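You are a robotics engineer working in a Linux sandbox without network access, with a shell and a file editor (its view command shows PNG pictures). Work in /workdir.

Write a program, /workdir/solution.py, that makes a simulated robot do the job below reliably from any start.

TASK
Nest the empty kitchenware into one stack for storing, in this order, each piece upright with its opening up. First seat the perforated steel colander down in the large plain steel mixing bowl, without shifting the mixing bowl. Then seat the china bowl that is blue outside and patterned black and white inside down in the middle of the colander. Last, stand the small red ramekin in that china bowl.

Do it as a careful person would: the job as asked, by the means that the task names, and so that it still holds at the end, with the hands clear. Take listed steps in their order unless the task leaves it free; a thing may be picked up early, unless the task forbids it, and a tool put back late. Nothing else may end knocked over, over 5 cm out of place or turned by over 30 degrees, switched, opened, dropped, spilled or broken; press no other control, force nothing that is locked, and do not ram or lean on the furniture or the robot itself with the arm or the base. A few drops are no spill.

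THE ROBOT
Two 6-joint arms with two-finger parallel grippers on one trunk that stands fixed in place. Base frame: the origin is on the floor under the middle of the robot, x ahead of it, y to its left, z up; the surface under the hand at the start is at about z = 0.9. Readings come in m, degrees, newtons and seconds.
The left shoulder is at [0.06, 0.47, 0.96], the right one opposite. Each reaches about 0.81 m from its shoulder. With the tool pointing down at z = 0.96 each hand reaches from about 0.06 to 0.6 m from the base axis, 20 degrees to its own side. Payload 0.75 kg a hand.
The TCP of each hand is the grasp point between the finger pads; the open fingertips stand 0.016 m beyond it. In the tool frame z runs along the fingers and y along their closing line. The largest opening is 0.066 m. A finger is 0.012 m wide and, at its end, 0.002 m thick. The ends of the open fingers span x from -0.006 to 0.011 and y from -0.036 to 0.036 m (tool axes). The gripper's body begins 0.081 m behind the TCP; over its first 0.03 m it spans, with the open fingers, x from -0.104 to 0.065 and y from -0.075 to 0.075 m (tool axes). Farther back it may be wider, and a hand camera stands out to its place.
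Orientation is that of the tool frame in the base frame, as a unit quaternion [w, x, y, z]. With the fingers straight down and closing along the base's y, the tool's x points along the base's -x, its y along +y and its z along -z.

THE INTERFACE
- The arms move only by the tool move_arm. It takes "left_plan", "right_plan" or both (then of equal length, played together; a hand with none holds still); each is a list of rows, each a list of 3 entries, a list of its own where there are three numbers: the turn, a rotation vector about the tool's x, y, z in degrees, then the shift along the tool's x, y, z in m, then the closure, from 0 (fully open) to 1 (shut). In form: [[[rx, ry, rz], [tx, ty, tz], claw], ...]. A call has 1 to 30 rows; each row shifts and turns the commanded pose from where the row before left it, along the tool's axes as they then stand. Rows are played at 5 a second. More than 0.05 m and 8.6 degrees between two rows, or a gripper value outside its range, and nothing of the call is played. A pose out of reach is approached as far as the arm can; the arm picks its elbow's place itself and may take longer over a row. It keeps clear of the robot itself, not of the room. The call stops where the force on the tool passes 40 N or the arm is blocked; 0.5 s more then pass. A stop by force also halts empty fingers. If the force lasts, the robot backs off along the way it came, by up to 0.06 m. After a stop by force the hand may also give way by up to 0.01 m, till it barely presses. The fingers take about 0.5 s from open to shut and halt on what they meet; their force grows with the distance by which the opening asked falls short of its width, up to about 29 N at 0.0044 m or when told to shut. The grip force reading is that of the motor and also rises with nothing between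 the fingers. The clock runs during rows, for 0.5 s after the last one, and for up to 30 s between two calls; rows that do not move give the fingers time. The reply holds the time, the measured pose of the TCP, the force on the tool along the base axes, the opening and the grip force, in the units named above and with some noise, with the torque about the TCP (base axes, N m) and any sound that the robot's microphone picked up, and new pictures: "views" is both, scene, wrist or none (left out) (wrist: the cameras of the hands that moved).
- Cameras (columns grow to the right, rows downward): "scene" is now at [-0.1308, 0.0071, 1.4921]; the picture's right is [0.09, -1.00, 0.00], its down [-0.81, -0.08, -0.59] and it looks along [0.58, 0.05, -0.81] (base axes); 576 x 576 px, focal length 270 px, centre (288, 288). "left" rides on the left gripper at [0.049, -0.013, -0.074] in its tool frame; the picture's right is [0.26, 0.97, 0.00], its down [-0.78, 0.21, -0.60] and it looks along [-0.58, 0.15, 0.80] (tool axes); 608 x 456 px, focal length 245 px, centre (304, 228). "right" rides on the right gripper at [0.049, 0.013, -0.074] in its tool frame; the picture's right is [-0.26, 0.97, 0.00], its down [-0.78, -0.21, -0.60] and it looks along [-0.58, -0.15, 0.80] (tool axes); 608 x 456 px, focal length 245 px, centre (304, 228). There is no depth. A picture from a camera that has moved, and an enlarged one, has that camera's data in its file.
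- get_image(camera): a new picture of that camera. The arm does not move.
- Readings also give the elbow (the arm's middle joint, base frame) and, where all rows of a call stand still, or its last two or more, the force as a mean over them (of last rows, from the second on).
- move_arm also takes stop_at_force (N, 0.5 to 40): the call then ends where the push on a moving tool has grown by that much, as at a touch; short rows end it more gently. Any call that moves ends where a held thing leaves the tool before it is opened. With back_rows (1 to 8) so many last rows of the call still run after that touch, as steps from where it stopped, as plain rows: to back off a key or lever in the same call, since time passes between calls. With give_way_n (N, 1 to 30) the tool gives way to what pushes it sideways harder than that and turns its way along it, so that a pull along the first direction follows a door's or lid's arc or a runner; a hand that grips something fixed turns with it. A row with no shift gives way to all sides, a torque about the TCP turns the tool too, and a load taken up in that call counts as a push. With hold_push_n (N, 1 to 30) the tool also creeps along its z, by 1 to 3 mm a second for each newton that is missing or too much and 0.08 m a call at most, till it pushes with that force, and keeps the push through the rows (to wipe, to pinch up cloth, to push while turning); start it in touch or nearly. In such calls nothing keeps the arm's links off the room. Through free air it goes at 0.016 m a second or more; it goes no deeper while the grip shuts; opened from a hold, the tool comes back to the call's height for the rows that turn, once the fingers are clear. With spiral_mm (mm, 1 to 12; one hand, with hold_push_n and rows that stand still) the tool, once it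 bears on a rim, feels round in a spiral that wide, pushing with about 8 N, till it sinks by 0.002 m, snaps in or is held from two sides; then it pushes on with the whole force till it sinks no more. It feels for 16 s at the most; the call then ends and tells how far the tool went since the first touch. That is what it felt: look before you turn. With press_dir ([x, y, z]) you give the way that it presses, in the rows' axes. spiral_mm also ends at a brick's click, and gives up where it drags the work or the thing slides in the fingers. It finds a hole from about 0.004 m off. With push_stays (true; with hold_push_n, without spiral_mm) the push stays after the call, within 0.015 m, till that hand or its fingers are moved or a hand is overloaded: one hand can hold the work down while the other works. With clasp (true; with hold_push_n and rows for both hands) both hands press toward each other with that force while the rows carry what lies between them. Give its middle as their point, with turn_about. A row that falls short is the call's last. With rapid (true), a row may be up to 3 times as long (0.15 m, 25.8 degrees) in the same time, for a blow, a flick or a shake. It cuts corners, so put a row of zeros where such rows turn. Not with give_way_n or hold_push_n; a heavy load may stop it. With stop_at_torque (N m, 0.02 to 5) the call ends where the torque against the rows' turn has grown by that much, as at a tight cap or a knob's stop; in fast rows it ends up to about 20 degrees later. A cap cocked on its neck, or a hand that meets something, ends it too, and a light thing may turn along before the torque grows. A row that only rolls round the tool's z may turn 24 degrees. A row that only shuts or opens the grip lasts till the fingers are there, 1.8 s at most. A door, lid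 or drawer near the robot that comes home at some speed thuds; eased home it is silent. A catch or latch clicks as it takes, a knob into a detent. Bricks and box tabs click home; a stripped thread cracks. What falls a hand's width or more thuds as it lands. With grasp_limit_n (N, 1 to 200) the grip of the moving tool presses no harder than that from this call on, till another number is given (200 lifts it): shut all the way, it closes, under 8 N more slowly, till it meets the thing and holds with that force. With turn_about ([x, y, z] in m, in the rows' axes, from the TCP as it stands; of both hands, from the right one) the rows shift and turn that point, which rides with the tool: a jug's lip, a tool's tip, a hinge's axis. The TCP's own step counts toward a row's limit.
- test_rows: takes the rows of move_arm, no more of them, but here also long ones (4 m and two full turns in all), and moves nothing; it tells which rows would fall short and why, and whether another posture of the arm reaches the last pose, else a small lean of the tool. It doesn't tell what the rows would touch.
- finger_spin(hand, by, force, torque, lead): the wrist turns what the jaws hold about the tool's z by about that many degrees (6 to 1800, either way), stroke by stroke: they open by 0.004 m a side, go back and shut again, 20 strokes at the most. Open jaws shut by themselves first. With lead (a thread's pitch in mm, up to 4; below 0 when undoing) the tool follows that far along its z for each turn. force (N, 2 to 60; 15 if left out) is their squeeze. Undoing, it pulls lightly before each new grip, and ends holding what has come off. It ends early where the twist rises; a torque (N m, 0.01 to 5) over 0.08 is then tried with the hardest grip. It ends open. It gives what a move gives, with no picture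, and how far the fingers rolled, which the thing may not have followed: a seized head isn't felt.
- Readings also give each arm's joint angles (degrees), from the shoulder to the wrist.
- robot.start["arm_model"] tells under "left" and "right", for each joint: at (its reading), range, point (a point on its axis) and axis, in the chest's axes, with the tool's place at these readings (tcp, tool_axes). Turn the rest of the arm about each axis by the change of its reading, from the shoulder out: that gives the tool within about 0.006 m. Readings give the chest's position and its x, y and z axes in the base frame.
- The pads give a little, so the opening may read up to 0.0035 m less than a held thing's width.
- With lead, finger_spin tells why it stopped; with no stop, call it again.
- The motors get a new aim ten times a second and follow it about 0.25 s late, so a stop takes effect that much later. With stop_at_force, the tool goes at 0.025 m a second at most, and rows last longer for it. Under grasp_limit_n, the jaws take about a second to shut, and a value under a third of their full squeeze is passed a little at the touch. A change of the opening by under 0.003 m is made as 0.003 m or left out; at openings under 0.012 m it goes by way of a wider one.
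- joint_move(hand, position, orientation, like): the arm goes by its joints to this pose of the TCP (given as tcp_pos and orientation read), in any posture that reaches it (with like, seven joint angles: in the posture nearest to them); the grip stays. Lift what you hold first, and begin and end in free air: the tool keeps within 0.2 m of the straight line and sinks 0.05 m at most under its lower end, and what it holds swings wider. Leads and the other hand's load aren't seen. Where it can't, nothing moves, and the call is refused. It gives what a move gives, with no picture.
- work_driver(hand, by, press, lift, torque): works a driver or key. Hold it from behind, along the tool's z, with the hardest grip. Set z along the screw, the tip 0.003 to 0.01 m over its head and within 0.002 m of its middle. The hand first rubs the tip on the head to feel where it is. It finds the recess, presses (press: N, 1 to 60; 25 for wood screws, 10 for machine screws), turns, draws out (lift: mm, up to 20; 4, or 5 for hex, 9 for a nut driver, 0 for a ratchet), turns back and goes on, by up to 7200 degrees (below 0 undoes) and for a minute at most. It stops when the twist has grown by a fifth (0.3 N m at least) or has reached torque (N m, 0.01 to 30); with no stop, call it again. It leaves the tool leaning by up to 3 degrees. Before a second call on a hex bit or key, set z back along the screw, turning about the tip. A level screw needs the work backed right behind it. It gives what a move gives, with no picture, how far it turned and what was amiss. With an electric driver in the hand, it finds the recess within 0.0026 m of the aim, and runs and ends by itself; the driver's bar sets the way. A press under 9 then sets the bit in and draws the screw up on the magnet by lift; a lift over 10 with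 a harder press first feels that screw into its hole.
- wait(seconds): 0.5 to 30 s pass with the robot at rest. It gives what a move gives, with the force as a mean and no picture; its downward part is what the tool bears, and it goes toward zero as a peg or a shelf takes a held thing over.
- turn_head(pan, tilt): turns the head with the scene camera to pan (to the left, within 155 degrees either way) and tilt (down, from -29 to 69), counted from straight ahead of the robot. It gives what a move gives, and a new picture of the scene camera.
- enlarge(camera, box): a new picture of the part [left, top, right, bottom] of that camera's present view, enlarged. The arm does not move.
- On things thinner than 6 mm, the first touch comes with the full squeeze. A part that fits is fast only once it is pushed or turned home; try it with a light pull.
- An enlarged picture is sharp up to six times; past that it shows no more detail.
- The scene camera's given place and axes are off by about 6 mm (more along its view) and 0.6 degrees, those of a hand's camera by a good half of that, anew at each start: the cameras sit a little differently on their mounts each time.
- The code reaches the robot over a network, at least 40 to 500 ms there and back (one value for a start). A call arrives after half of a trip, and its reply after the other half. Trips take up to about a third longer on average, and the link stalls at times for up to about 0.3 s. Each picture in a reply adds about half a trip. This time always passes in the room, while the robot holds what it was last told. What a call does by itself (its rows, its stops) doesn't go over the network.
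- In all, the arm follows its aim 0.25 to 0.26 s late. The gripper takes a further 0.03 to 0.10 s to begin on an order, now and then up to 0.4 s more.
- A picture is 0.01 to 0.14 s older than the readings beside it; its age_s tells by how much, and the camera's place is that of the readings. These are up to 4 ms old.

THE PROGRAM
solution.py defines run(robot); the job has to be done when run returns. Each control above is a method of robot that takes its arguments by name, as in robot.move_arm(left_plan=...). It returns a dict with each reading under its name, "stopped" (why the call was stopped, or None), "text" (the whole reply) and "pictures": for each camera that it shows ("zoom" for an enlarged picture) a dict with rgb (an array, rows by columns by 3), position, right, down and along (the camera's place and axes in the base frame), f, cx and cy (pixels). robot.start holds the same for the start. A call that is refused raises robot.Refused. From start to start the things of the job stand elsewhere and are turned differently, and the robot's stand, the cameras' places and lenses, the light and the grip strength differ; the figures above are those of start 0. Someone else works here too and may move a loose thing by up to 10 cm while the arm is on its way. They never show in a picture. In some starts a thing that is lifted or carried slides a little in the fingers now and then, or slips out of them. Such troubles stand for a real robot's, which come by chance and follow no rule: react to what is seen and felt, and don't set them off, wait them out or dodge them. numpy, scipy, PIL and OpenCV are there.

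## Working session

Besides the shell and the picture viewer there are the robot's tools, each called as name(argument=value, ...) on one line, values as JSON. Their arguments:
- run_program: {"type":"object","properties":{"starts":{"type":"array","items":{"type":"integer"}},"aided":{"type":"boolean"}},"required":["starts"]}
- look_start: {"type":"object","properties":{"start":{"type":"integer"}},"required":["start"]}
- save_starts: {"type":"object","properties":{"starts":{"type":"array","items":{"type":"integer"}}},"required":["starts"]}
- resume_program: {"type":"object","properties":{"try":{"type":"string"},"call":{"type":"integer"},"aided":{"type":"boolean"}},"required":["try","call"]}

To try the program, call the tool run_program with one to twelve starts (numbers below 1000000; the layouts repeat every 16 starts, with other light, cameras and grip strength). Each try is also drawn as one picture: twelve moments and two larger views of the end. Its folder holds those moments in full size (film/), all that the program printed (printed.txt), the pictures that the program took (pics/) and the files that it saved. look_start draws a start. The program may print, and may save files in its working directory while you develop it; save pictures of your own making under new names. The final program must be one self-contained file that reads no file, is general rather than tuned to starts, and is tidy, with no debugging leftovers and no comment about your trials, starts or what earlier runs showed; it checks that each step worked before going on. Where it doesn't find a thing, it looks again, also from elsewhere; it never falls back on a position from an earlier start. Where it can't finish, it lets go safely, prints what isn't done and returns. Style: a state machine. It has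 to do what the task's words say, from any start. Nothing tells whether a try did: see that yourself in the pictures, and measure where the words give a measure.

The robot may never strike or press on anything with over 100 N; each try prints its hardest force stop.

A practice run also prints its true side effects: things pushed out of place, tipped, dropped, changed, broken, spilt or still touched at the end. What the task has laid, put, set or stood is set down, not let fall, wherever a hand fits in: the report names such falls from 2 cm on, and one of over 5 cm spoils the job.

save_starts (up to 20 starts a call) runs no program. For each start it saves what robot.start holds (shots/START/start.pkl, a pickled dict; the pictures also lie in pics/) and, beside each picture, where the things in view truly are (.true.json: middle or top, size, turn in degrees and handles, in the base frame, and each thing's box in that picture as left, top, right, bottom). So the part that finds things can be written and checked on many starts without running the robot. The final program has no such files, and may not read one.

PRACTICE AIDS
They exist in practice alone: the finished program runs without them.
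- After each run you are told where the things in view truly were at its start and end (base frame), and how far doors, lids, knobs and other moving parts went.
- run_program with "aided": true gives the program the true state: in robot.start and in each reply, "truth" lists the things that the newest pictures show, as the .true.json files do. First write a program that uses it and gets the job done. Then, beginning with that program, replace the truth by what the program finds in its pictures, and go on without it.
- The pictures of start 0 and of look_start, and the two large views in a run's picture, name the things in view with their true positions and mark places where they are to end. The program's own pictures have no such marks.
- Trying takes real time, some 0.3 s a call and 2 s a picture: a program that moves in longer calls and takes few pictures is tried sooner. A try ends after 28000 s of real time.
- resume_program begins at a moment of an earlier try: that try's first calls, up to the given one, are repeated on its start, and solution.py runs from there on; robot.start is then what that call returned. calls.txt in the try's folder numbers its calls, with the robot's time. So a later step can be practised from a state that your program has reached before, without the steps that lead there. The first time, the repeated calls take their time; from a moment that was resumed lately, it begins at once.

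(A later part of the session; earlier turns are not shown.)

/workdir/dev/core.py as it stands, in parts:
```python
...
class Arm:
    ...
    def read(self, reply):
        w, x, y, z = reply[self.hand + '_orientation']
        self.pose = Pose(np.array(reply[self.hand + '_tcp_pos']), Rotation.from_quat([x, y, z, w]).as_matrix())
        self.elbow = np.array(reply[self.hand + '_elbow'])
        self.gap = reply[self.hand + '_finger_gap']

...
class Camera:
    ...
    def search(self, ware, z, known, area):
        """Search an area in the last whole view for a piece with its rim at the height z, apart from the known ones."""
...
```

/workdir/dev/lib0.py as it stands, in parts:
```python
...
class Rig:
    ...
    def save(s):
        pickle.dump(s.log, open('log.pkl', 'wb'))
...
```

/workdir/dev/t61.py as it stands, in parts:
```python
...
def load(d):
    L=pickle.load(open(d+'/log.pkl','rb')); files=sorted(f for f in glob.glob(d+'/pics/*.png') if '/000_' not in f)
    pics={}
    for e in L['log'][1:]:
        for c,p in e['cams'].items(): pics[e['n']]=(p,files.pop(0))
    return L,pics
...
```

run_program(starts=[1039,325,326,327,328,329], aided=true)

```text
start 1039: the program ran to its end; ended at 281 s after 176 calls; force stops 0; side effects: none; picture: runs/047_start1039/film.png
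truly, at the start (base frame, m): colander middle [0.41, 0.23, 0.962], turned -90.0 degrees; steel mixing bowl middle [0.4, -0.05, 0.962], turned -90.0 degrees; serving bowl middle [0.298, -0.351, 0.937], turned -89.0 degrees; ramekin middle [0.528, -0.313, 0.923], turned 131.0 degrees; hot plate knob middle [0.57, 0.437, 0.942], turned to -90.0 degrees (shut -90.0, open 90.0); tea towel middle [0.365, 0.761, 0.903], its own corners [[0.265, 0.634, 0.901], [0.271, 0.634, 0.903], [0.27, 0.642, 0.904], [0.267, 0.645, 0.907]], 26% lying open; left table drawer middle [0.449, 0.54, 0.765], slid to 0.0 (shut 0.0, open 0.34); saucepan middle [0.664, 0.548, 1.032], turned 142.0 degrees
truly, at the end (base frame, m): colander middle [0.403, -0.051, 0.974], turned -139.0 degrees; steel mixing bowl middle [0.402, -0.051, 0.962], turned -89.0 degrees; serving bowl middle [0.408, -0.05, 0.971], turned -140.0 degrees; ramekin middle [0.528, -0.313, 0.923], turned 131.0 degrees; pork rind middle [0.555, -0.525, 0.946], turned -73.0 degrees; pork rind middle [0.581, -0.526, 0.957], turned -104.0 degrees; pork rind middle [0.581, -0.535, 0.939], turned -68.0 degrees; pork rind middle [0.604, -0.492, 0.945], turned -147.0 degrees; pork rind middle [0.608, -0.467, 0.948], turned -142.0 degrees; pork rind middle [0.587, -0.567, 0.931], turned -36.0 degrees; pork rind middle [0.6, -0.579, 0.95], turned -49.0 degrees; pork rind middle [0.604, -0.515, 0.933], turned -166.0 degrees; pork rind middle [0.621, -0.543, 0.958], turned 22.0 degrees; pork rind middle [0.613, -0.558, 0.941], turned -25.0 degrees; pork rind middle [0.619, -0.53, 0.941], turned 174.0 degrees; large glass bowl middle [0.615, -0.525, 0.938], turned -90.0 degrees
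truly, parts that move: hot plate knob turns from -90 (shut) to 90 (open) degrees: -90 at the start, -90 to -90 on the way, -90 at the end; left table drawer slides from 0 (shut) to 340 (open) mm: 0 at the start, 0 to 0 on the way, 0 at the end; blender speed dial turns from -60 (shut) to 60 (open) degrees: -60 at the start, -60 to -60 on the way, -60 at the end; blender pulse button slides from 0 (shut) to 3 (open) mm: -0 at the start, -0 to -0 on the way, -0 at the end; middle table drawer slides from 0 (shut) to 340 (open) mm: 0 at the start, 0 to 0 on the way, 0 at the end; right table drawer slides from 0 (shut) to 340 (open) mm: 0 at the start, 0 to 0 on the way, 0 at the end
SAGGED colander 2 -> 0 at 7 gap 0.0
colander: it is not in the fingers
china bowl: it is not where it was
SAGGED china bowl 6 -> 24 at 12 gap 0.0064
china bowl: it has sagged in the fingers
Not done: nesting the ramekin.

start 325: the program ran to its end; ended at 308 s after 190 calls; force stops 0; side effects: none; picture: runs/047_start325/film.png
truly, at the start (base frame, m): colander middle [0.41, 0.28, 0.962], turned -90.0 degrees; steel mixing bowl middle [0.4, 0.0, 0.962], turned -90.0 degrees; serving bowl middle [0.326, -0.28, 0.937], turned -119.0 degrees; ramekin middle [0.603, -0.296, 0.923], turned 146.0 degrees; pork rind middle [0.555, -0.475, 0.946], turned -72.0 degrees; pork rind middle [0.581, -0.476, 0.957], turned -104.0 degrees; hot plate knob middle [0.57, 0.487, 0.942], turned to -90.0 degrees (shut -90.0, open 90.0); pork rind middle [0.581, -0.485, 0.939], turned -68.0 degrees; pork rind middle [0.586, -0.43, 0.934], turned -150.0 degrees; pork rind middle [0.587, -0.517, 0.931], turned -36.0 degrees; pork rind middle [0.6, -0.529, 0.95], turned -49.0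 degrees; pork rind middle [0.604, -0.441, 0.945], turned -147.0 degrees; pork rind middle [0.608, -0.417, 0.948], turned -142.0 degrees; pork rind middle [0.604, -0.464, 0.933], turned -166.0 degrees; pork rind middle [0.621, -0.493, 0.958], turned 22.0 degrees; pork rind middle [0.614, -0.508, 0.941], turned -25.0 degrees
truly, at the end (base frame, m): colander middle [0.401, 0.0, 0.974], turned -78.0 degrees; steel mixing bowl middle [0.401, 0.0, 0.962], turned -89.0 degrees; serving bowl middle [0.397, -0.003, 0.971], turned -159.0 degrees; ramekin middle [0.603, -0.296, 0.923], turned 146.0 degrees; pork rind middle [0.555, -0.475, 0.946], turned -72.0 degrees; pork rind middle [0.581, -0.476, 0.957], turned -104.0 degrees; pork rind middle [0.581, -0.485, 0.939], turned -68.0 degrees; pork rind middle [0.586, -0.43, 0.934], turned -150.0 degrees; pork rind middle [0.587, -0.517, 0.931], turned -36.0 degrees; pork rind middle [0.6, -0.529, 0.95], turned -49.0 degrees; pork rind middle [0.604, -0.441, 0.945], turned -147.0 degrees; pork rind middle [0.604, -0.464, 0.933], turned -166.0 degrees; pork rind middle [0.621, -0.493, 0.958], turned 22.0 degrees; pork rind middle [0.614, -0.508, 0.941], turned -25.0 degrees; pork rind middle [0.619, -0.48, 0.941], turned 174.0 degrees; large glass bowl middle [0.615, -0.475, 0.938], turned -90.0 degrees
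truly, parts that move: hot plate knob turns from -90 (shut) to 90 (open) degrees: -90 at the start, -90 to -90 on the way, -90 at the end; left table drawer slides from 0 (shut) to 340 (open) mm: 0 at the start, 0 to 0 on the way, 0 at the end; blender speed dial turns from -60 (shut) to 60 (open) degrees: -60 at the start, -60 to -60 on the way, -60 at the end; right table drawer slides from 0 (shut) to 340 (open) mm: 0 at the start, 0 to 0 on the way, 0 at the end; blender pulse button slides from 0 (shut) to 3 (open) mm: -0 at the start, -0 to -0 on the way, -0 at the end; middle table drawer slides from 0 (shut) to 340 (open) mm: 0 at the start, 0 to 0 on the way, 0 at the end
SAGGED colander 4 -> 0 at 6 gap 0.0
colander: it is not in the fingers
SAGGED china bowl 4 -> 21 at 6 gap 0.0117
china bowl: it has sagged in the fingers
china bowl: it is not where it was
Not done: nesting the ramekin.

start 326: the program ran to its end; ended at 252 s after 202 calls; force stops 0; side effects: none; picture: runs/047_start326/film.png
truly, at the start (base frame, m): colander middle [0.41, 0.18, 0.962], turned -90.0 degrees; steel mixing bowl middle [0.4, -0.1, 0.962], turned -90.0 degrees; serving bowl middle [0.368, -0.43, 0.937], turned 78.0 degrees; ramekin middle [0.668, -0.308, 0.923], turned -177.0 degrees; hot plate knob middle [0.57, 0.387, 0.942], turned to -90.0 degrees (shut -90.0, open 90.0); tea towel middle [0.365, 0.711, 0.903], its own corners [[0.265, 0.584, 0.901], [0.271, 0.584, 0.903], [0.27, 0.592, 0.904], [0.267, 0.595, 0.907]], 26% lying open; left table drawer middle [0.449, 0.49, 0.765], slid to 0.0 (shut 0.0, open 0.34); saucepan middle [0.664, 0.498, 1.032], turned 142.0 degrees
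truly, at the end (base frame, m): colander middle [0.401, -0.1, 0.974], turned -59.0 degrees; steel mixing bowl middle [0.401, -0.099, 0.962], turned -91.0 degrees; serving bowl middle [0.397, -0.104, 0.971], turned 81.0 degrees; ramekin middle [0.668, -0.308, 0.923], turned -177.0 degrees; pork rind middle [0.581, -0.576, 0.957], turned -104.0 degrees; pork rind middle [0.608, -0.517, 0.948], turned -142.0 degrees; pork rind middle [0.604, -0.542, 0.945], turned -147.0 degrees; pork rind middle [0.604, -0.565, 0.933], turned -166.0 degrees; pork rind middle [0.587, -0.617, 0.931], turned -36.0 degrees; pork rind middle [0.621, -0.593, 0.958], turned 22.0 degrees; pork rind middle [0.6, -0.629, 0.95], turned -49.0 degrees; large glass bowl middle [0.615, -0.575, 0.938], turned -90.0 degrees; pork rind middle [0.619, -0.58, 0.941], turned 174.0 degrees; pork rind middle [0.638, -0.522, 0.939], turned 154.0 degrees; pork rind middle [0.638, -0.554, 0.944], turned 141.0 degrees; pork rind middle [0.652, -0.548, 0.963], turned 115.0 degrees
truly, parts that move: hot plate knob turns from -90 (shut) to 90 (open) degrees: -90 at the start, -90 to -90 on the way, -90 at the end; left table drawer slides from 0 (shut) to 340 (open) mm: 0 at the start, 0 to 0 on the way, 0 at the end; blender speed dial turns from -60 (shut) to 60 (open) degrees: -60 at the start, -60 to -60 on the way, -60 at the end; blender pulse button slides from 0 (shut) to 3 (open) mm: -0 at the start, -0 to -0 on the way, -0 at the end; middle table drawer slides from 0 (shut) to 340 (open) mm: 0 at the start, 0 to 0 on the way, 0 at the end; right table drawer slides from 0 (shut) to 340 (open) mm: 0 at the start, 0 to 0 on the way, 0 at the end
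SAGGED colander 2 -> 26 at 9 gap 0.0112
colander: it has sagged in the fingers
SAGGED china bowl 3 -> 34 at 9 gap 0.0169
china bowl: it hangs askew in the fingers
china bowl: it is not in the fingers
Not done: nesting the ramekin.

start 327: the program ran to its end; ended at 175 s after 119 calls; force stops 2, the hardest at 40 N; side effects: mixing bowl was pushed out of place; picture: runs/047_start327/film.png
truly, at the start (base frame, m): colander middle [0.46, 0.23, 0.962], turned -90.0 degrees; steel mixing bowl middle [0.398, -0.125, 0.962], turned -174.0 degrees; serving bowl middle [0.365, -0.418, 0.937], turned -7.0 degrees; ramekin middle [0.634, -0.264, 0.923], turned 123.0 degrees; hot plate knob middle [0.62, 0.437, 0.942], turned to -90.0 degrees (shut -90.0, open 90.0); tea towel middle [0.415, 0.761, 0.903], its own corners [[0.315, 0.634, 0.901], [0.321, 0.634, 0.903], [0.32, 0.642, 0.904], [0.317, 0.645, 0.907]], 26% lying open; left table drawer middle [0.499, 0.54, 0.765], slid to 0.0 (shut 0.0, open 0.34)
truly, at the end (base frame, m): colander middle [0.344, 0.005, 0.962], turned -30.0 degrees; steel mixing bowl middle [0.506, -0.283, 0.965], turned -147.0 degrees; serving bowl middle [0.365, -0.43, 0.937], turned -15.0 degrees; ramekin middle [0.646, -0.267, 0.923], turned 126.0 degrees; blender speed dial middle [0.649, -0.034, 0.948], turned to -60.0 degrees (shut -60.0, open 60.0); blender pulse button middle [0.653, -0.08, 0.949], slid to -0.0 (shut 0.0, open 0.003); blender jar middle [0.745, -0.061, 1.138], turned 89.0 degrees; blender lid middle [0.745, -0.049, 1.248], turned 89.0 degrees; clear filler cap middle [0.745, -0.048, 1.245], turned 89.0 degrees; pork rind middle [0.605, -0.525, 0.946], turned -72.0 degrees; pork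 rind middle [0.631, -0.526, 0.957], turned -104.0 degrees; pork rind middle [0.631, -0.535, 0.939], turned -68.0 degrees; blender base middle [0.743, -0.049, 0.971], turned -90.0 degrees; middle table drawer middle [0.499, -0.05, 0.765], slid to 0.0 (shut 0.0, open 0.34); pork rind middle [0.654, -0.491, 0.945], turned -147.0 degrees; pork rind middle [0.658, -0.467, 0.948], turned -142.0 degrees
truly, parts that move: hot plate knob turns from -90 (shut) to 90 (open) degrees: -90 at the start, -90 to -90 on the way, -90 at the end; left table drawer slides from 0 (shut) to 340 (open) mm: 0 at the start, 0 to 0 on the way, 0 at the end; blender speed dial turns from -60 (shut) to 60 (open) degrees: -60 at the start, -60 to -60 on the way, -60 at the end; blender pulse button slides from 0 (shut) to 3 (open) mm: -0 at the start, -0 to -0 on the way, -0 at the end; middle table drawer slides from 0 (shut) to 340 (open) mm: 0 at the start, 0 to 0 on the way, 0 at the end
SAGGED colander 7 -> 26 at 12 gap 0.0095
colander: it has sagged in the fingers
colander: a move ended early: stopped in row 11 (left hand): the held thing left the tool; the commanded pose is now the measured one
colander: a move ended early: stopped in row 25 (left hand): the held thing left the tool; the commanded pose is now the measured one
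The stack is not where it was.
colander: a move ended early: stopped in row 7 (right hand): the force on the tool passed its limit at 40 N (the readings are from after the stop) (hand on the other arm); the commanded pose is now the measured one
colander: a move ended early: stopped in row 10 (right hand): the force on the tool passed its limit at 40 N (the readings are from after the stop); the commanded pose is now the measured one
Not done: nesting the colander, the china bowl, the ramekin.

start 328: the program ran to its end; ended at 197 s after 147 calls; force stops 0; side effects: none; picture: runs/047_start328/film.png
truly, at the start (base frame, m): colander middle [0.41, 0.23, 0.962], turned -90.0 degrees; steel mixing bowl middle [0.4, -0.05, 0.962], turned -90.0 degrees; serving bowl middle [0.39, -0.369, 0.937], turned 27.0 degrees; ramekin middle [0.644, -0.27, 0.923], turned 148.0 degrees; hot plate knob middle [0.57, 0.437, 0.942], turned to -90.0 degrees (shut -90.0, open 90.0); tea towel middle [0.365, 0.761, 0.903], its own corners [[0.265, 0.634, 0.901], [0.271, 0.634, 0.903], [0.27, 0.642, 0.904], [0.267, 0.645, 0.907]], 26% lying open; left table drawer middle [0.449, 0.54, 0.765], slid to 0.0 (shut 0.0, open 0.34); saucepan middle [0.664, 0.548, 1.032], turned 142.0 degrees; blender pulse button middle [0.603, -0.08, 0.949], slid to -0.0 (shut 0.0, open 0.003); blender lid middle [0.695, -0.049, 1.248], turned 89.0 degrees; clear filler cap middle [0.695, -0.048, 1.245], turned 89.0 degrees; blender jar middle [0.695, -0.061, 1.138], turned 89.0 degrees; blender speed dial middle [0.599, -0.034, 0.948], turned to -60.0 degrees (shut -60.0, open 60.0)
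truly, at the end (base frame, m): colander middle [0.4, -0.05, 0.974], turned -91.0 degrees; steel mixing bowl middle [0.4, -0.05, 0.962], turned -89.0 degrees; serving bowl middle [0.4, -0.049, 0.971], turned 9.0 degrees; ramekin middle [0.644, -0.27, 0.923], turned 148.0 degrees; pork rind middle [0.555, -0.525, 0.946], turned -73.0 degrees; pork rind middle [0.581, -0.526, 0.957], turned -104.0 degrees; pork rind middle [0.586, -0.48, 0.934], turned -150.0 degrees; pork rind middle [0.581, -0.535, 0.939], turned -68.0 degrees; pork rind middle [0.608, -0.467, 0.948], turned -142.0 degrees; pork rind middle [0.604, -0.492, 0.945], turned -147.0 degrees; pork rind middle [0.587, -0.567, 0.931], turned -36.0 degrees; pork rind middle [0.604, -0.515, 0.933], turned -166.0 degrees; pork rind middle [0.6, -0.579, 0.95], turned -49.0 degrees; pork rind middle [0.621, -0.543, 0.958], turned 22.0 degrees; pork rind middle [0.619, -0.53, 0.941], turned 174.0 degrees; pork rind middle [0.613, -0.558, 0.941], turned -25.0 degrees
truly, parts that move: hot plate knob turns from -90 (shut) to 90 (open) degrees: -90 at the start, -90 to -90 on the way, -90 at the end; left table drawer slides from 0 (shut) to 340 (open) mm: 0 at the start, 0 to 0 on the way, 0 at the end; blender pulse button slides from 0 (shut) to 3 (open) mm: -0 at the start, -0 to -0 on the way, -0 at the end; blender speed dial turns from -60 (shut) to 60 (open) degrees: -60 at the start, -60 to -60 on the way, -60 at the end; middle table drawer slides from 0 (shut) to 340 (open) mm: 0 at the start, 0 to 0 on the way, 0 at the end; right table drawer slides from 0 (shut) to 340 (open) mm: 0 at the start, 0 to 0 on the way, 0 at the end
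SAGGED colander 8 -> 24 at 6 gap 0.012
SAGGED china bowl 1 -> 34 at 9 gap 0.0175
china bowl: it hangs askew in the fingers
Not done: nesting the ramekin.

start 329: the program ran to its end; ended at 232 s after 172 calls; force stops 0; side effects: none; picture: runs/047_start329/film.png
truly, at the start (base frame, m): colander middle [0.41, 0.28, 0.962], turned -90.0 degrees; steel mixing bowl middle [0.4, 0.0, 0.962], turned -90.0 degrees; serving bowl middle [0.331, -0.352, 0.937], turned -52.0 degrees; ramekin middle [0.652, -0.199, 0.923], turned 77.0 degrees; hot plate knob middle [0.57, 0.487, 0.942], turned to -90.0 degrees (shut -90.0, open 90.0); tea towel middle [0.365, 0.811, 0.903], its own corners [[0.265, 0.684, 0.901], [0.271, 0.684, 0.903], [0.27, 0.692, 0.904], [0.267, 0.695, 0.907]], 26% lying open; left table drawer middle [0.449, 0.59, 0.765], slid to 0.0 (shut 0.0, open 0.34); blender lid middle [0.695, 0.001, 1.248], turned 89.0 degrees; clear filler cap middle [0.695, 0.002, 1.245], turned 89.0 degrees; saucepan middle [0.664, 0.598, 1.032], turned 142.0 degrees; blender jar middle [0.695, -0.011, 1.138], turned 89.0 degrees
truly, at the end (base frame, m): colander middle [0.401, 0.0, 0.974], turned -80.0 degrees; steel mixing bowl middle [0.4, 0.0, 0.962], turned -90.0 degrees; serving bowl middle [0.406, 0.003, 0.971], turned -79.0 degrees; ramekin middle [0.652, -0.199, 0.923], turned 77.0 degrees; pork rind middle [0.555, -0.475, 0.946], turned -73.0 degrees; pork rind middle [0.581, -0.476, 0.957], turned -104.0 degrees; pork rind middle [0.581, -0.485, 0.939], turned -68.0 degrees; pork rind middle [0.587, -0.517, 0.931], turned -36.0 degrees; pork rind middle [0.6, -0.529, 0.95], turned -49.0 degrees; pork rind middle [0.604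, -0.442, 0.945], turned -147.0 degrees; pork rind middle [0.621, -0.493, 0.958], turned 22.0 degrees; pork rind middle [0.613, -0.508, 0.941], turned -25.0 degrees; pork rind middle [0.619, -0.48, 0.941], turned 174.0 degrees; large glass bowl middle [0.615, -0.475, 0.938], turned -90.0 degrees; pork rind middle [0.634, -0.528, 0.949], turned -23.0 degrees; pork rind middle [0.638, -0.454, 0.944], turned 141.0 degrees
truly, parts that move: hot plate knob turns from -90 (shut) to 90 (open) degrees: -90 at the start, -90 to -90 on the way, -90 at the end; left table drawer slides from 0 (shut) to 340 (open) mm: 0 at the start, 0 to 0 on the way, 0 at the end; blender speed dial turns from -60 (shut) to 60 (open) degrees: -60 at the start, -60 to -60 on the way, -60 at the end; blender pulse button slides from 0 (shut) to 3 (open) mm: -0 at the start, -0 to -0 on the way, -0 at the end; middle table drawer slides from 0 (shut) to 340 (open) mm: 0 at the start, 0 to 0 on the way, 0 at the end; right table drawer slides from 0 (shut) to 340 (open) mm: 0 at the start, 0 to 0 on the way, 0 at the end
SAGGED colander 2 -> 24 at 6 gap 0.012
colander: it has sagged in the fingers
SAGGED china bowl 1 -> 26 at 10 gap 0.0097
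china bowl: it has sagged in the fingers
Not done: nesting the ramekin.
```

```bash
cd /workdir && cp dev/solution_v4.py solution.py; grep -v -E "speckle|find_handles|looks_like" runs/047_start327/dev.txt | sed -n '22,140p' | sed -E 's/move=\[[^]]*\] //; s/; the commanded pose is now the measured one//' | cut -c1-200; echo; grep -A12 "SAGGED colander" runs/047_start328/dev.txt | cut -c1-200
```

```text
== grasp colander t=20.4
   #17 l t=22.3 p=[ 402.1  335.  1026.5] lag=[ 1.6 -0.6 -9.5] F=2 gap=5.8 over=-86 
== lift colander t=22.3
   #18 l t=25.8 p=[ 380.1  353.8 1166.7] lag=[  8.3   1.1 -11.5] F=18 gap=4.8 over=-17 
   #20 l t=26.9 p=[ 379.7  353.9 1167. ] lag=[  7.9   1.2 -11.2] F=13 gap=6.1 over=-17 
   #22 l t=28.0 p=[ 379.6  353.9 1167.1] lag=[  7.8   1.2 -11.1] F=12 gap=6.1 over=-17 
   #24 l t=29.1 p=[ 379.5  353.9 1167.2] lag=[  7.7   1.2 -11. ] F=20 gap=7.5 over=-17 
   #26 l t=30.2 p=[ 379.3  354.  1167.2] lag=[  7.5   1.3 -11. ] F=19 gap=7.5 over=-17 
   #28 l t=31.4 p=[ 379.1  354.  1167.2] lag=[  7.3   1.3 -11. ] F=20 gap=9.5 over=-17 
   #30 l t=32.5 p=[ 379.   354.1 1167.1] lag=[  7.2   1.4 -11.1] F=19 gap=9.5 over=-17 
SAGGED colander 7 -> 26 at 12 gap 0.0095
   #32 fit col l s=0.36 axis=[-4.2  0.6] err=[ 24.6 -17.6  57.5] true=[ 408.  279. 1060.] tilt 26
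   #32 fit col l s=0.62 axis=[ 13.3 -23.2] err=[ 4.5 -6.9 -4.2] true=[ 408.  279. 1060.] tilt 26
      fit_held SAG 31
colander: it has sagged in the fingers
== recover colander t=32.5
== put_back colander t=32.5
   #33 l t=36.5 p=[ 417.6  307.3 1132.9] lag=[ 34.3 -59.2  90.4] F=2 gap=0.0 over=-75 stopped in row 11 (left hand): the held thing left the tool
colander: a move ended early: stopped in row 11 (left hand): the held thing left the tool
== recover colander t=36.5
   #34 l t=37.3 p=[ 417.6  307.4 1132.8] lag=[ 0.   0.1 -0.1] F=2 gap=0.0 over=-22 
   #35 l t=39.1 p=[ 417.6  307.4 1132.8] lag=[ 0.   0.1 -0.1] F=2 gap=22.1 over=-22 
   #36 l t=40.7 p=[ 420.5  313.1 1148.6] lag=[-2.  -0.6  1.9] F=26 gap=22.1 over=-9 
   #37 l t=43.1 p=[ 420.4  313.2 1149. ] lag=[-2.1 -0.5  2.3] F=2 gap=34.0 over=-9 
   #38 l t=45.5 p=[ 300.6  469.9 1157.4] lag=[ 0.7 -0.2 -2.5] F=17 gap=34.0 over=-43 
   #39 r t=48.1 p=[ 296.9 -471.6 1162.8] lag=[-3.  -1.7  2.9] F=3 gap=66.0 over=-43 
== locate colander t=48.1
   #41 fit col s s=0.47 axis=[0.4 3.1] err=[ -17.6 -415.    20.2] true=[406. 296. 962.] tilt 0
   #43 fit mix s s=0.69 axis=[ 0. -0.] err=[ 6.7 -1.3  0.5] true=[ 398. -125.  962.] tilt 0
   #45 fit col s s=0.41 FAIL axis=[-0.6 -5. ] err=[ 282.5 -919.    -0.8] true=[406. 296. 962.] tilt 0
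   #46 fit col s s=0.71 axis=[ 0.1 -0.1] err=[ 5.7 -3.4  0.3] true=[406. 296. 962.] tilt 0
== locate_stack colander t=52.0
   #48 fit mix s s=0.69 axis=[ 0. -0.] err=[ 6.7 -1.3  0.6] true=[ 398. -125.  962.] tilt 0
      plan_pinch left 113 [r 111 d 24 [ 12. -27.]] gap 0.046 cost 40.3
== sight_stack colander t=54.1
   #49 r t=58.0 p=[ 250.4 -284.  1289.4] lag=[-2.8 -6.8  2.4] F=16 gap=66.0 over=-26 
   #50 fit mix r s=0.76 axis=[-2.3 -0.4] err=[13.6  5.3  9.4] true=[ 398. -125.  962.] tilt 0
   #51 fit mix r s=0.80 axis=[-1.7 -1.4] err=[13.3  5.3 10.6] true=[ 398. -125.  962.] tilt 0
== approach colander t=58.0
   #52 l t=61.0 p=[ 391.9  422.3 1082.1] lag=[-0.7  0.4  6.1] F=8 gap=45.9 over=-36 
== close_in colander t=61.0
   #53 fit col l s=0.49 axis=[ 0.5 -0.2] err=[-5.8  3.7  5.3] true=[406. 296. 962.] tilt 0
   #54 l t=63.4 p=[ 364.2  405.4 1017.6] lag=[ 2.6  0.4 -3.3] F=18 gap=45.9 over=-72 
   #55 l t=64.8 p=[ 357.7  402.7 1021. ] lag=[ 2.2  0.7 -2.4] F=17 gap=45.9 over=-78 
== grasp colander t=64.8
   #56 l t=66.8 p=[ 357.4  401.3 1022.2] lag=[ 1.9 -0.7 -1.2] F=13 gap=5.1 over=-78 
== lift colander t=66.8
   #57 l t=70.4 p=[ 308.9  430.9 1170.9] lag=[ 3.5  3.4 -3.2] F=15 gap=1.4 over=-16 
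   #58 fit col l s=0.32 FAIL axis=[-1.9 -2.9] err=[ 27.1 -61.9  76.3] true=[ 323.  396. 1030.] tilt 48
   #58 fit col l s=0.34 axis=[-3.6 -3.5] err=[ 24.3 -64.1  74.6] true=[ 323.  396. 1030.] tilt 48
   #58 fit col l s=0.31 FAIL axis=[  3.5 -18.4] err=[ 16.6 -46.5  34.2] true=[ 323.  396. 1030.] tilt 48
      fit_held SAG 0
== carry colander t=70.4
      plan_seating side 10 tip 4 foot [0.  0.  4.1] now [-53.2 462.3 123.9] grip [r 109 d 13 [ 26. -20.]] read [r 109 d 9 [ 26. -20.]]
   #59 l t=77.1 p=[ 327.6  -31.9 1182.6] lag=[-1.5  1.2  0.5] F=20 gap=0.0 over=-18 stopped in row 25 (left hand): the held thing left the tool
colander: a move ended early: stopped in row 25 (left hand): the held thing left the tool
== recover colander t=77.1
   #60 l t=79.3 p=[ 327.4  -31.8 1181.8] lag=[-0.2  0.1 -0.8] F=3 gap=22.1 over=-19 
   #61 l t=80.9 p=[ 328.2  -25.3 1182.6] lag=[  2.3  -4.5 -11.4] F=17 gap=22.1 over=-20 
   #62 l t=83.2 p=[ 327.7  -24.9 1181.2] lag=[  1.8  -4.1 -12.8] F=9 gap=34.0 over=-20 
   #63 l t=86.8 p=[ 302.8  473.2 1158.4] lag=[ 2.9  3.1 -1.5] F=17 gap=34.0 over=-43 
   #64 r t=89.3 p=[ 295.9 -473.1 1163.2] lag=[-4.  -3.2  3.3] F=8 gap=66.0 over=-43 
== locate colander t=89.3
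   #66 fit col s s=0.09 FAIL axis=[-1.5 -0.3] err=[  71.1 -137.4   13.7] true=[338.   4. 962.] tilt 0
   #66 fit col s s=0.20 FAIL axis=[ 17.9 -15.5] err=[  15.5 -124.2   24.8] true=[338.   4. 962.] tilt 0
   #68 fit mix s s=0.09 FAIL axis=[0.5 0.4] err=[-98.1 148.1  -2.4] true=[ 506. -283.  965.] tilt 4
   #69 fit col s s=0.62 axis=[-1.   3.7] err=[ 127.7 -265.9   38.3] true=[338.   4. 962.] tilt 0
   #70 fit col s s=0.71 axis=[ 0.1 -0.2] err=[ 8.9 -2.7 -1.1] true=[338.   4. 962.] tilt 0
   #71 fit col s s=0.26 FAIL axis=[11.8 10.6] err=[193.7 -89.4  51.9] true=[338.   4. 962.] tilt 0
   #73 fit col s s=0.68 axis=[-0.  -0.1] err=[ 9.4 -2.7 -1.7] true=[338.   4. 962.] tilt 0
== locate_stack colander t=94.4
   #75 fit mix s s=0.09 FAIL axis=[0.4 0.4] err=[-98.2 147.9  -2.4] true=[ 506. -283.  965.] tilt 4
The stack is not where it was.
   #77 fit mix s s=0.67 axis=[-1.2  3.8] err=[ 7.9 -0.2 -0.9] true=[ 506. -283.  965.] tilt 4
   #79 fit mix s s=0.66 axis=[-1.2  3.7] err=[ 8.  -0.2 -0.9] true=[ 506. -283.  965.] tilt 4
      plan_pinch left 86 [r 111 d 24 [ 15. -27.]] gap 0.046 cost 395.4
      plan_pinch right -86 [r 111 d 26 [14. -0.]] gap 0.046 cost 17.0
== sight_stack colander t=99.3
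   #80 l t=104.4 p=[ 371.3  -42.6 1183.3] lag=[-0.4  3.2  5.5] F=34 gap=66.0 over=6 
   #81 fit mix l s=0.65 axis=[-0.   3.3] err=[ -5.1  19.2 -13. ] true=[ 506. -283.  965.] tilt 4
   #82 fit mix l s=0.73 axis=[0.6 2.6] err=[ -6.4  21.2 -13.1] true=[ 506. -283.  965.] tilt 4
== approach colander t=104.4
   #83 r t=108.7 p=[ 356.1 -133.4 1092.7] lag=[ 2.4 -6.3  8.9] F=10 gap=45.9 over=-64 
== close_in colander t=108.7
   #84 fit col r s=0.64 axis=[-1.6 -0.5] err=[ 6.6  8.  -1.3] true=[338.   4. 962.] tilt 0
   #85 r t=111.3 p=[ 366.6 -111.3 1050.4] lag=[ 18.5 -16.   39.2] F=29 gap=45.9 over=-88 
   #86 r t=113.2 p=[ 367.6 -111.3 1039.4] lag=[ 35.6 -27.8  62.1] F=6 gap=45.9 over=-91 stopped in row 7 (right hand): the force on the tool passed its limit at 40 N (the readings are from after the s
colander: a move ended early: stopped in row 7 (right hand): the force on the tool passed its limit at 40 N (the readings are from after the stop) (hand on the other arm)
== recover colander t=113.2
   #87 r t=115.4 p=[ 364.6 -120.1 1070.9] lag=[ -0.6   2.5 -12.8] F=9 gap=45.9 over=-70 
   #88 r t=116.8 p=[ 362.9 -123.  1124.8] lag=[-2.3 -0.4  1.5] F=19 gap=45.9 over=-45 
   #89 r t=119.5 p=[ 304.8 -470.6 1156.3] lag=[ 4.9 -0.7 -3.6] F=15 gap=45.9 over=-43 
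   #90 l t=123.3 p=[ 321.3  483.6 1182.8] lag=[21.4 13.5 22.9] F=13 gap=66.0 over=-43 
== locate colander t=123.3
   #92 fit col s s=0.46 FAIL axis=[3.2 4. ] err=[ 175.7 -283.4   14.1] true=[338.   4. 962.] tilt 0
   #92 fit col s s=0.56 axis=[-1.4  3.9] err=[ 125.  -264.9   39.5] true=[338.   4. 962.] tilt 0
   #94 fit mix s s=0.65 axis=[-1.2  3.7] err=[ 8.1 -0.2 -1. ] true=[ 506. -283.  965.] tilt 4
   #96 fit col s s=0.41 FAIL axis=[ 3.9 -1.2] err=[ 366.3 -632.9   -2.5] true=[338.   4. 962.] tilt 0
   #97 fit col s s=0.67 axis=[-0.  -0.1] err=[ 9.5 -2.7 -1.7] true=[338.   4. 962.] tilt 0
== locate_stack colander t=127.3
   #99 fit mix s s=0.65 axis=[-1.2  3.7] err=[ 8.1 -0.2 -1. ] true=[ 506. -283.  965.] tilt 4
      plan_pinch left 96 [r 111 d 24 [ 12. -27.]] gap 0.046 cost 389.5
      plan_pinch right -61 [r 111 d 26 [14. -0.]] gap 0.046 cost 19.4
== sight_stack colander t=129.7
   #100 l t=135.0 p=[ 381.2  -32.7 1160.3] lag=[  9.5  13.1 -17.5] F=34 gap=66.0 over=6 
   #101 fit mix l s=0.60 axis=[-0.   4.2] err=[ -5.2  18.  -10. ] true=[ 506. -283.  965.] tilt 4
   #102 fit mix l s=0.73 axis=[0.6 2.7] err=[ -5.   20.5 -12.2] true=[ 506. -283.  965.] tilt 4
== approach colander t=135.0
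   #103 r t=139.7 p=[ 404.7 -112.9 1090.1] lag=[-2.4 -1.4  6.3] F=31 gap=45.9 over=-7 
== close_in colander t=139.7
   #104 fit col r s=0.79 axis=[-1.8  0.1] err=[ 6.1  9.4 -3.2] true=[338.   4. 962.] tilt 0
   #105 r t=142.3 p=[ 399.2  -83.3 1024.8] lag=[ 0.   1.2 10.3] F=7 gap=45.9 over=-32 
   #106 r t=143.9 p=[ 396.3  -82.6 1004.3] lag=[0.3 2.7 1.7] F=16 gap=45.9 over=-39 
== grasp colander t=143.9
   #107 r t=145.9 p=[ 395.9  -82.4 1004.1] lag=[-0.1  2.9  1.5] F=14 gap=3.1 over=-39 
== lift colander t=145.9
   #108 r t=149.6 p=[ 395.1  -90.6 1147.7] lag=[  4.8   3.7 -22.8] F=10 gap=3.7 over=-16 
   #109 fit col r s=0.66 axis=[-12.4 -12.3] err=[10.  17.8 -8.4] true=[ 341.    2. 1109.] tilt 12
   #109 fit col r s=0.63 axis=[-13.2 -14.7] err=[ 10.9  22.9 -12.6] true=[ 341.    2. 1109.] tilt 12

SAGGED colander 8 -> 24 at 6 gap 0.012
   #44 fit col l s=0.52 move=[  3.    0.4 -41.6] axis=[  9.9 -15.8] err=[  5.  -11.3  -2.3] true=[ 399.  254. 1088.] tilt 24
   #44 fit col l s=0.49 move=[ 8.9 -3.1 18.2] axis=[  8.9 -14.4] err=[  9.9 -12.5  -8.4] true=[ 399.  254. 1088.] tilt 24
      fit_held SAG 0
   #45 l t=49.4 p=[ 354.7  320.5 1177.3] lag=[-1.  -0.2 -0.8] F=6 gap=4.1 over=-76 
== carry colander t=49.4
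      plan_seating side 0 tip 5 foot [ 0.   0.  10.4] now [ -9.  306.5 108.4] grip [r 117 d 19 [32. -0.]] read [r 117 d 21 [32. -0.]]
   #46 l t=53.6 p=[ 336.4   51.2 1172.3] lag=[ -1.5   0.5 -10. ] F=29 gap=4.1 over=-33 
   #47 fit col l s=0.54 move=[  1.6  -5.1 -11. ] axis=[-8.4  9.3] err=[-1.6 -7.2  4.5] true=[ 403.  -45. 1138.] tilt 9
   #47 fit col l s=0.51 move=[-3.7  3.8 44.3] axis=[-12.4   8.3] err=[  6.6 -10.   -3.1] true=[ 403.  -45. 1138.] tilt 9
      fit_held SAG 0
== lower colander t=53.6
   #48 fit col sr s=0.70 move=[ 9.   7.7 -6.4] axis=[-5.9  7. ] err=[ 4.3  3.3 -1.8] true=[ 403.  -45. 1139.] tilt 9
```

View /workdir/runs/047_start327/film.png

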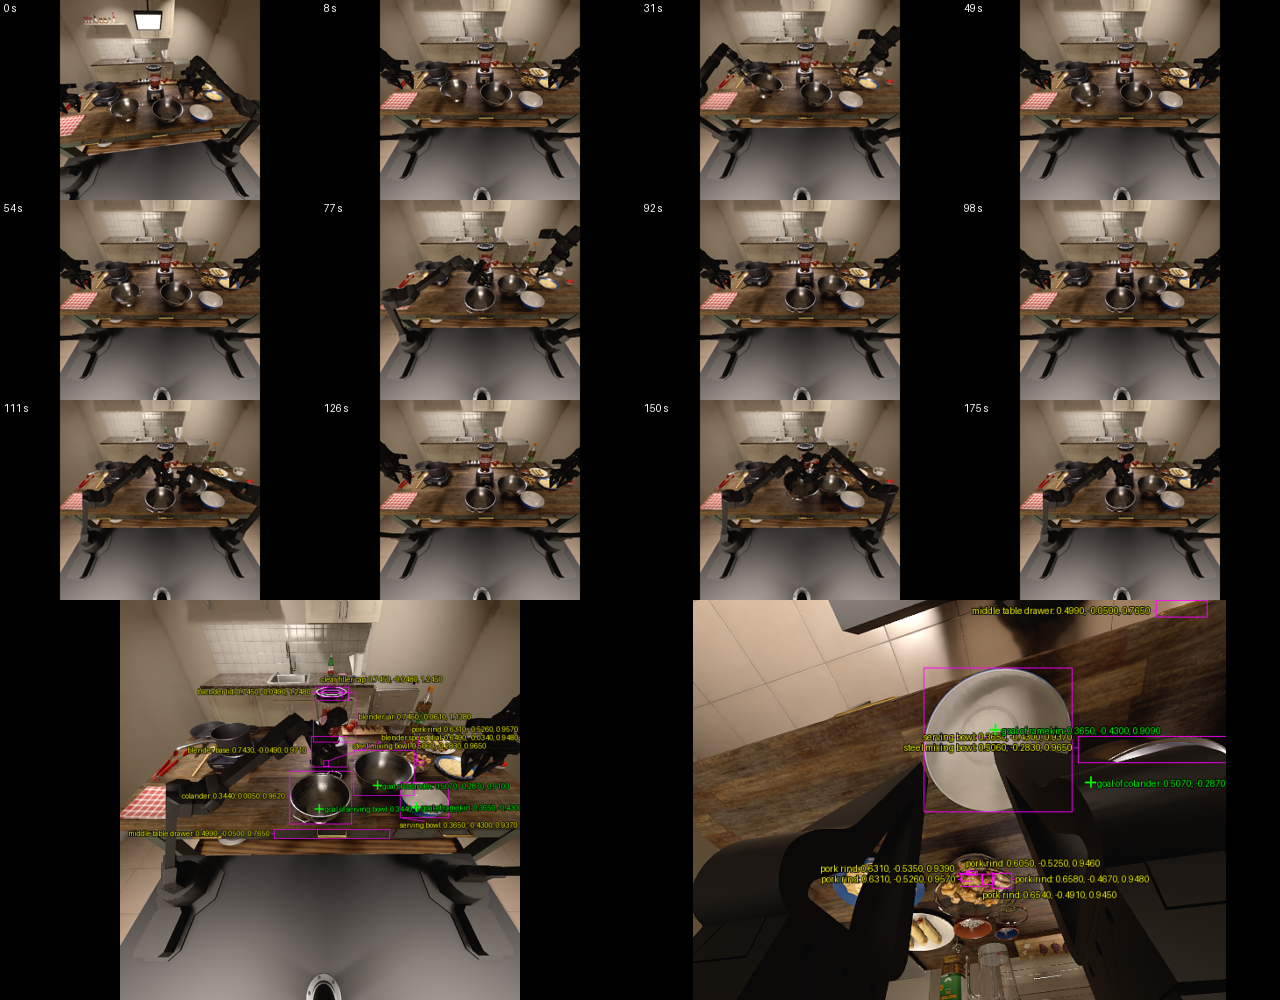

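```bash
cd /workdir/dev && cat > t74.py <<'E'
from t71 import *
from PIL import ImageDraw
ims=[]
for d,n in(('047_start327',58),('043_start1032',18),('047_start327',32),('047_start327',109)):
    L,pics=load('../runs/'+d); im=Image.open(pics[n][1]).convert('RGB'); im=Image.fromarray((255*(np.asarray(im)/255)**.7).astype(np.uint8)); ImageDraw.Draw(im).text((5,5),f'{d} #{n}',fill=(255,255,0)); ims.append(im)
m=Image.new('RGB',(1216,912))
for i,im in enumerate(ims): m.paste(im,((i%2)*608,(i//2)*456))
m.save('/tmp/a.png')
import re,collections
G=collections.defaultdict(list)
for f in sorted(glob.glob('../runs/*/dev.txt')):
    if f.split('/')[2][:3] in('046',) or int(f.split('/')[2][:3])<7: continue
    T=open(f).read().split('\n')
    for i,l in enumerate(T):
        if l.startswith('== lift') and i+2<len(T) and ' fit ' in T[i+2] and 'tilt' in T[i+2]:
            a,b=(re.search(r'gap=([\d.]+)',T[k]) for k in(i-1,i+1))
            if a and b: G[l.split()[2]].append((float(b.group(1))-float(a.group(1)),float(a.group(1)),float(b.group(1)),int(re.search(r'tilt (\d+)',T[i+2]).group(1)),f.split('/')[2]))
for w,g in G.items():
    g.sort(); print(w,len(g),np.percentile([x[0] for x in g],[0,2,10,50,90,98,100]),np.percentile([x[2] for x in g],[0,2,10,50,90,98,100])); print('  ',[(round(x[0],1),)+x[1:] for x in g[:7]])
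E
python3 t74.py
```

```text
colander 186 [-3.7 -1.1 -0.4  0.3  0.9  1.2  1.7] [1.4 2.7 3.  3.5 4.  4.6 9.2]
   [(-3.7, 5.1, 1.4, 48, '047_start327'), (-2.5, 5.9, 3.4, 17, '010_start17'), (-2.0, 5.8, 3.8, 10, '012_start110'), (-1.1, 4.9, 3.8, 4, '009_start34'), (-1.1, 3.0, 1.9, 51, '043_start1032'), (-1.1, 4.5, 3.4, 6, '022_start211'), (-0.9, 4.9, 4.0, 7, '008_start20')]
china 114 [-5.4 -4.  -1.3 -0.2  0.3  0.9  2. ] [2.2 2.6 6.5 7.5 8.5 8.8 9.2]
   [(-5.4, 7.6, 2.2, 3, '010_start29'), (-4.6, 8.4, 3.8, 3, '025_start215'), (-4.2, 6.7, 2.5, 5, '011_start72'), (-3.6, 7.2, 3.6, 9, '022_start209'), (-2.5, 8.6, 6.1, 4, '047_start325'), (-1.8, 7.6, 5.8, 6, '047_start326'), (-1.7, 9.3, 7.6, 15, '008_start30')]
ramekin 101 [-1.1 -0.8 -0.3  0.   0.   0.   0. ] [3.8 3.8 4.  5.  5.8 6.  6.3]
   [(-1.1, 6.1, 5.0, 1, '018_start1001'), (-0.8, 5.1, 4.3, 2, '022_start205'), (-0.8, 5.3, 4.5, 7, '025_start216'), (-0.7, 5.0, 4.3, 4, '011_start29'), (-0.5, 4.3, 3.8, 5, '008_start16'), (-0.4, 4.7, 4.3, 2, '010_start46'), (-0.4, 5.3, 4.9, 19, '025_start215')]
```

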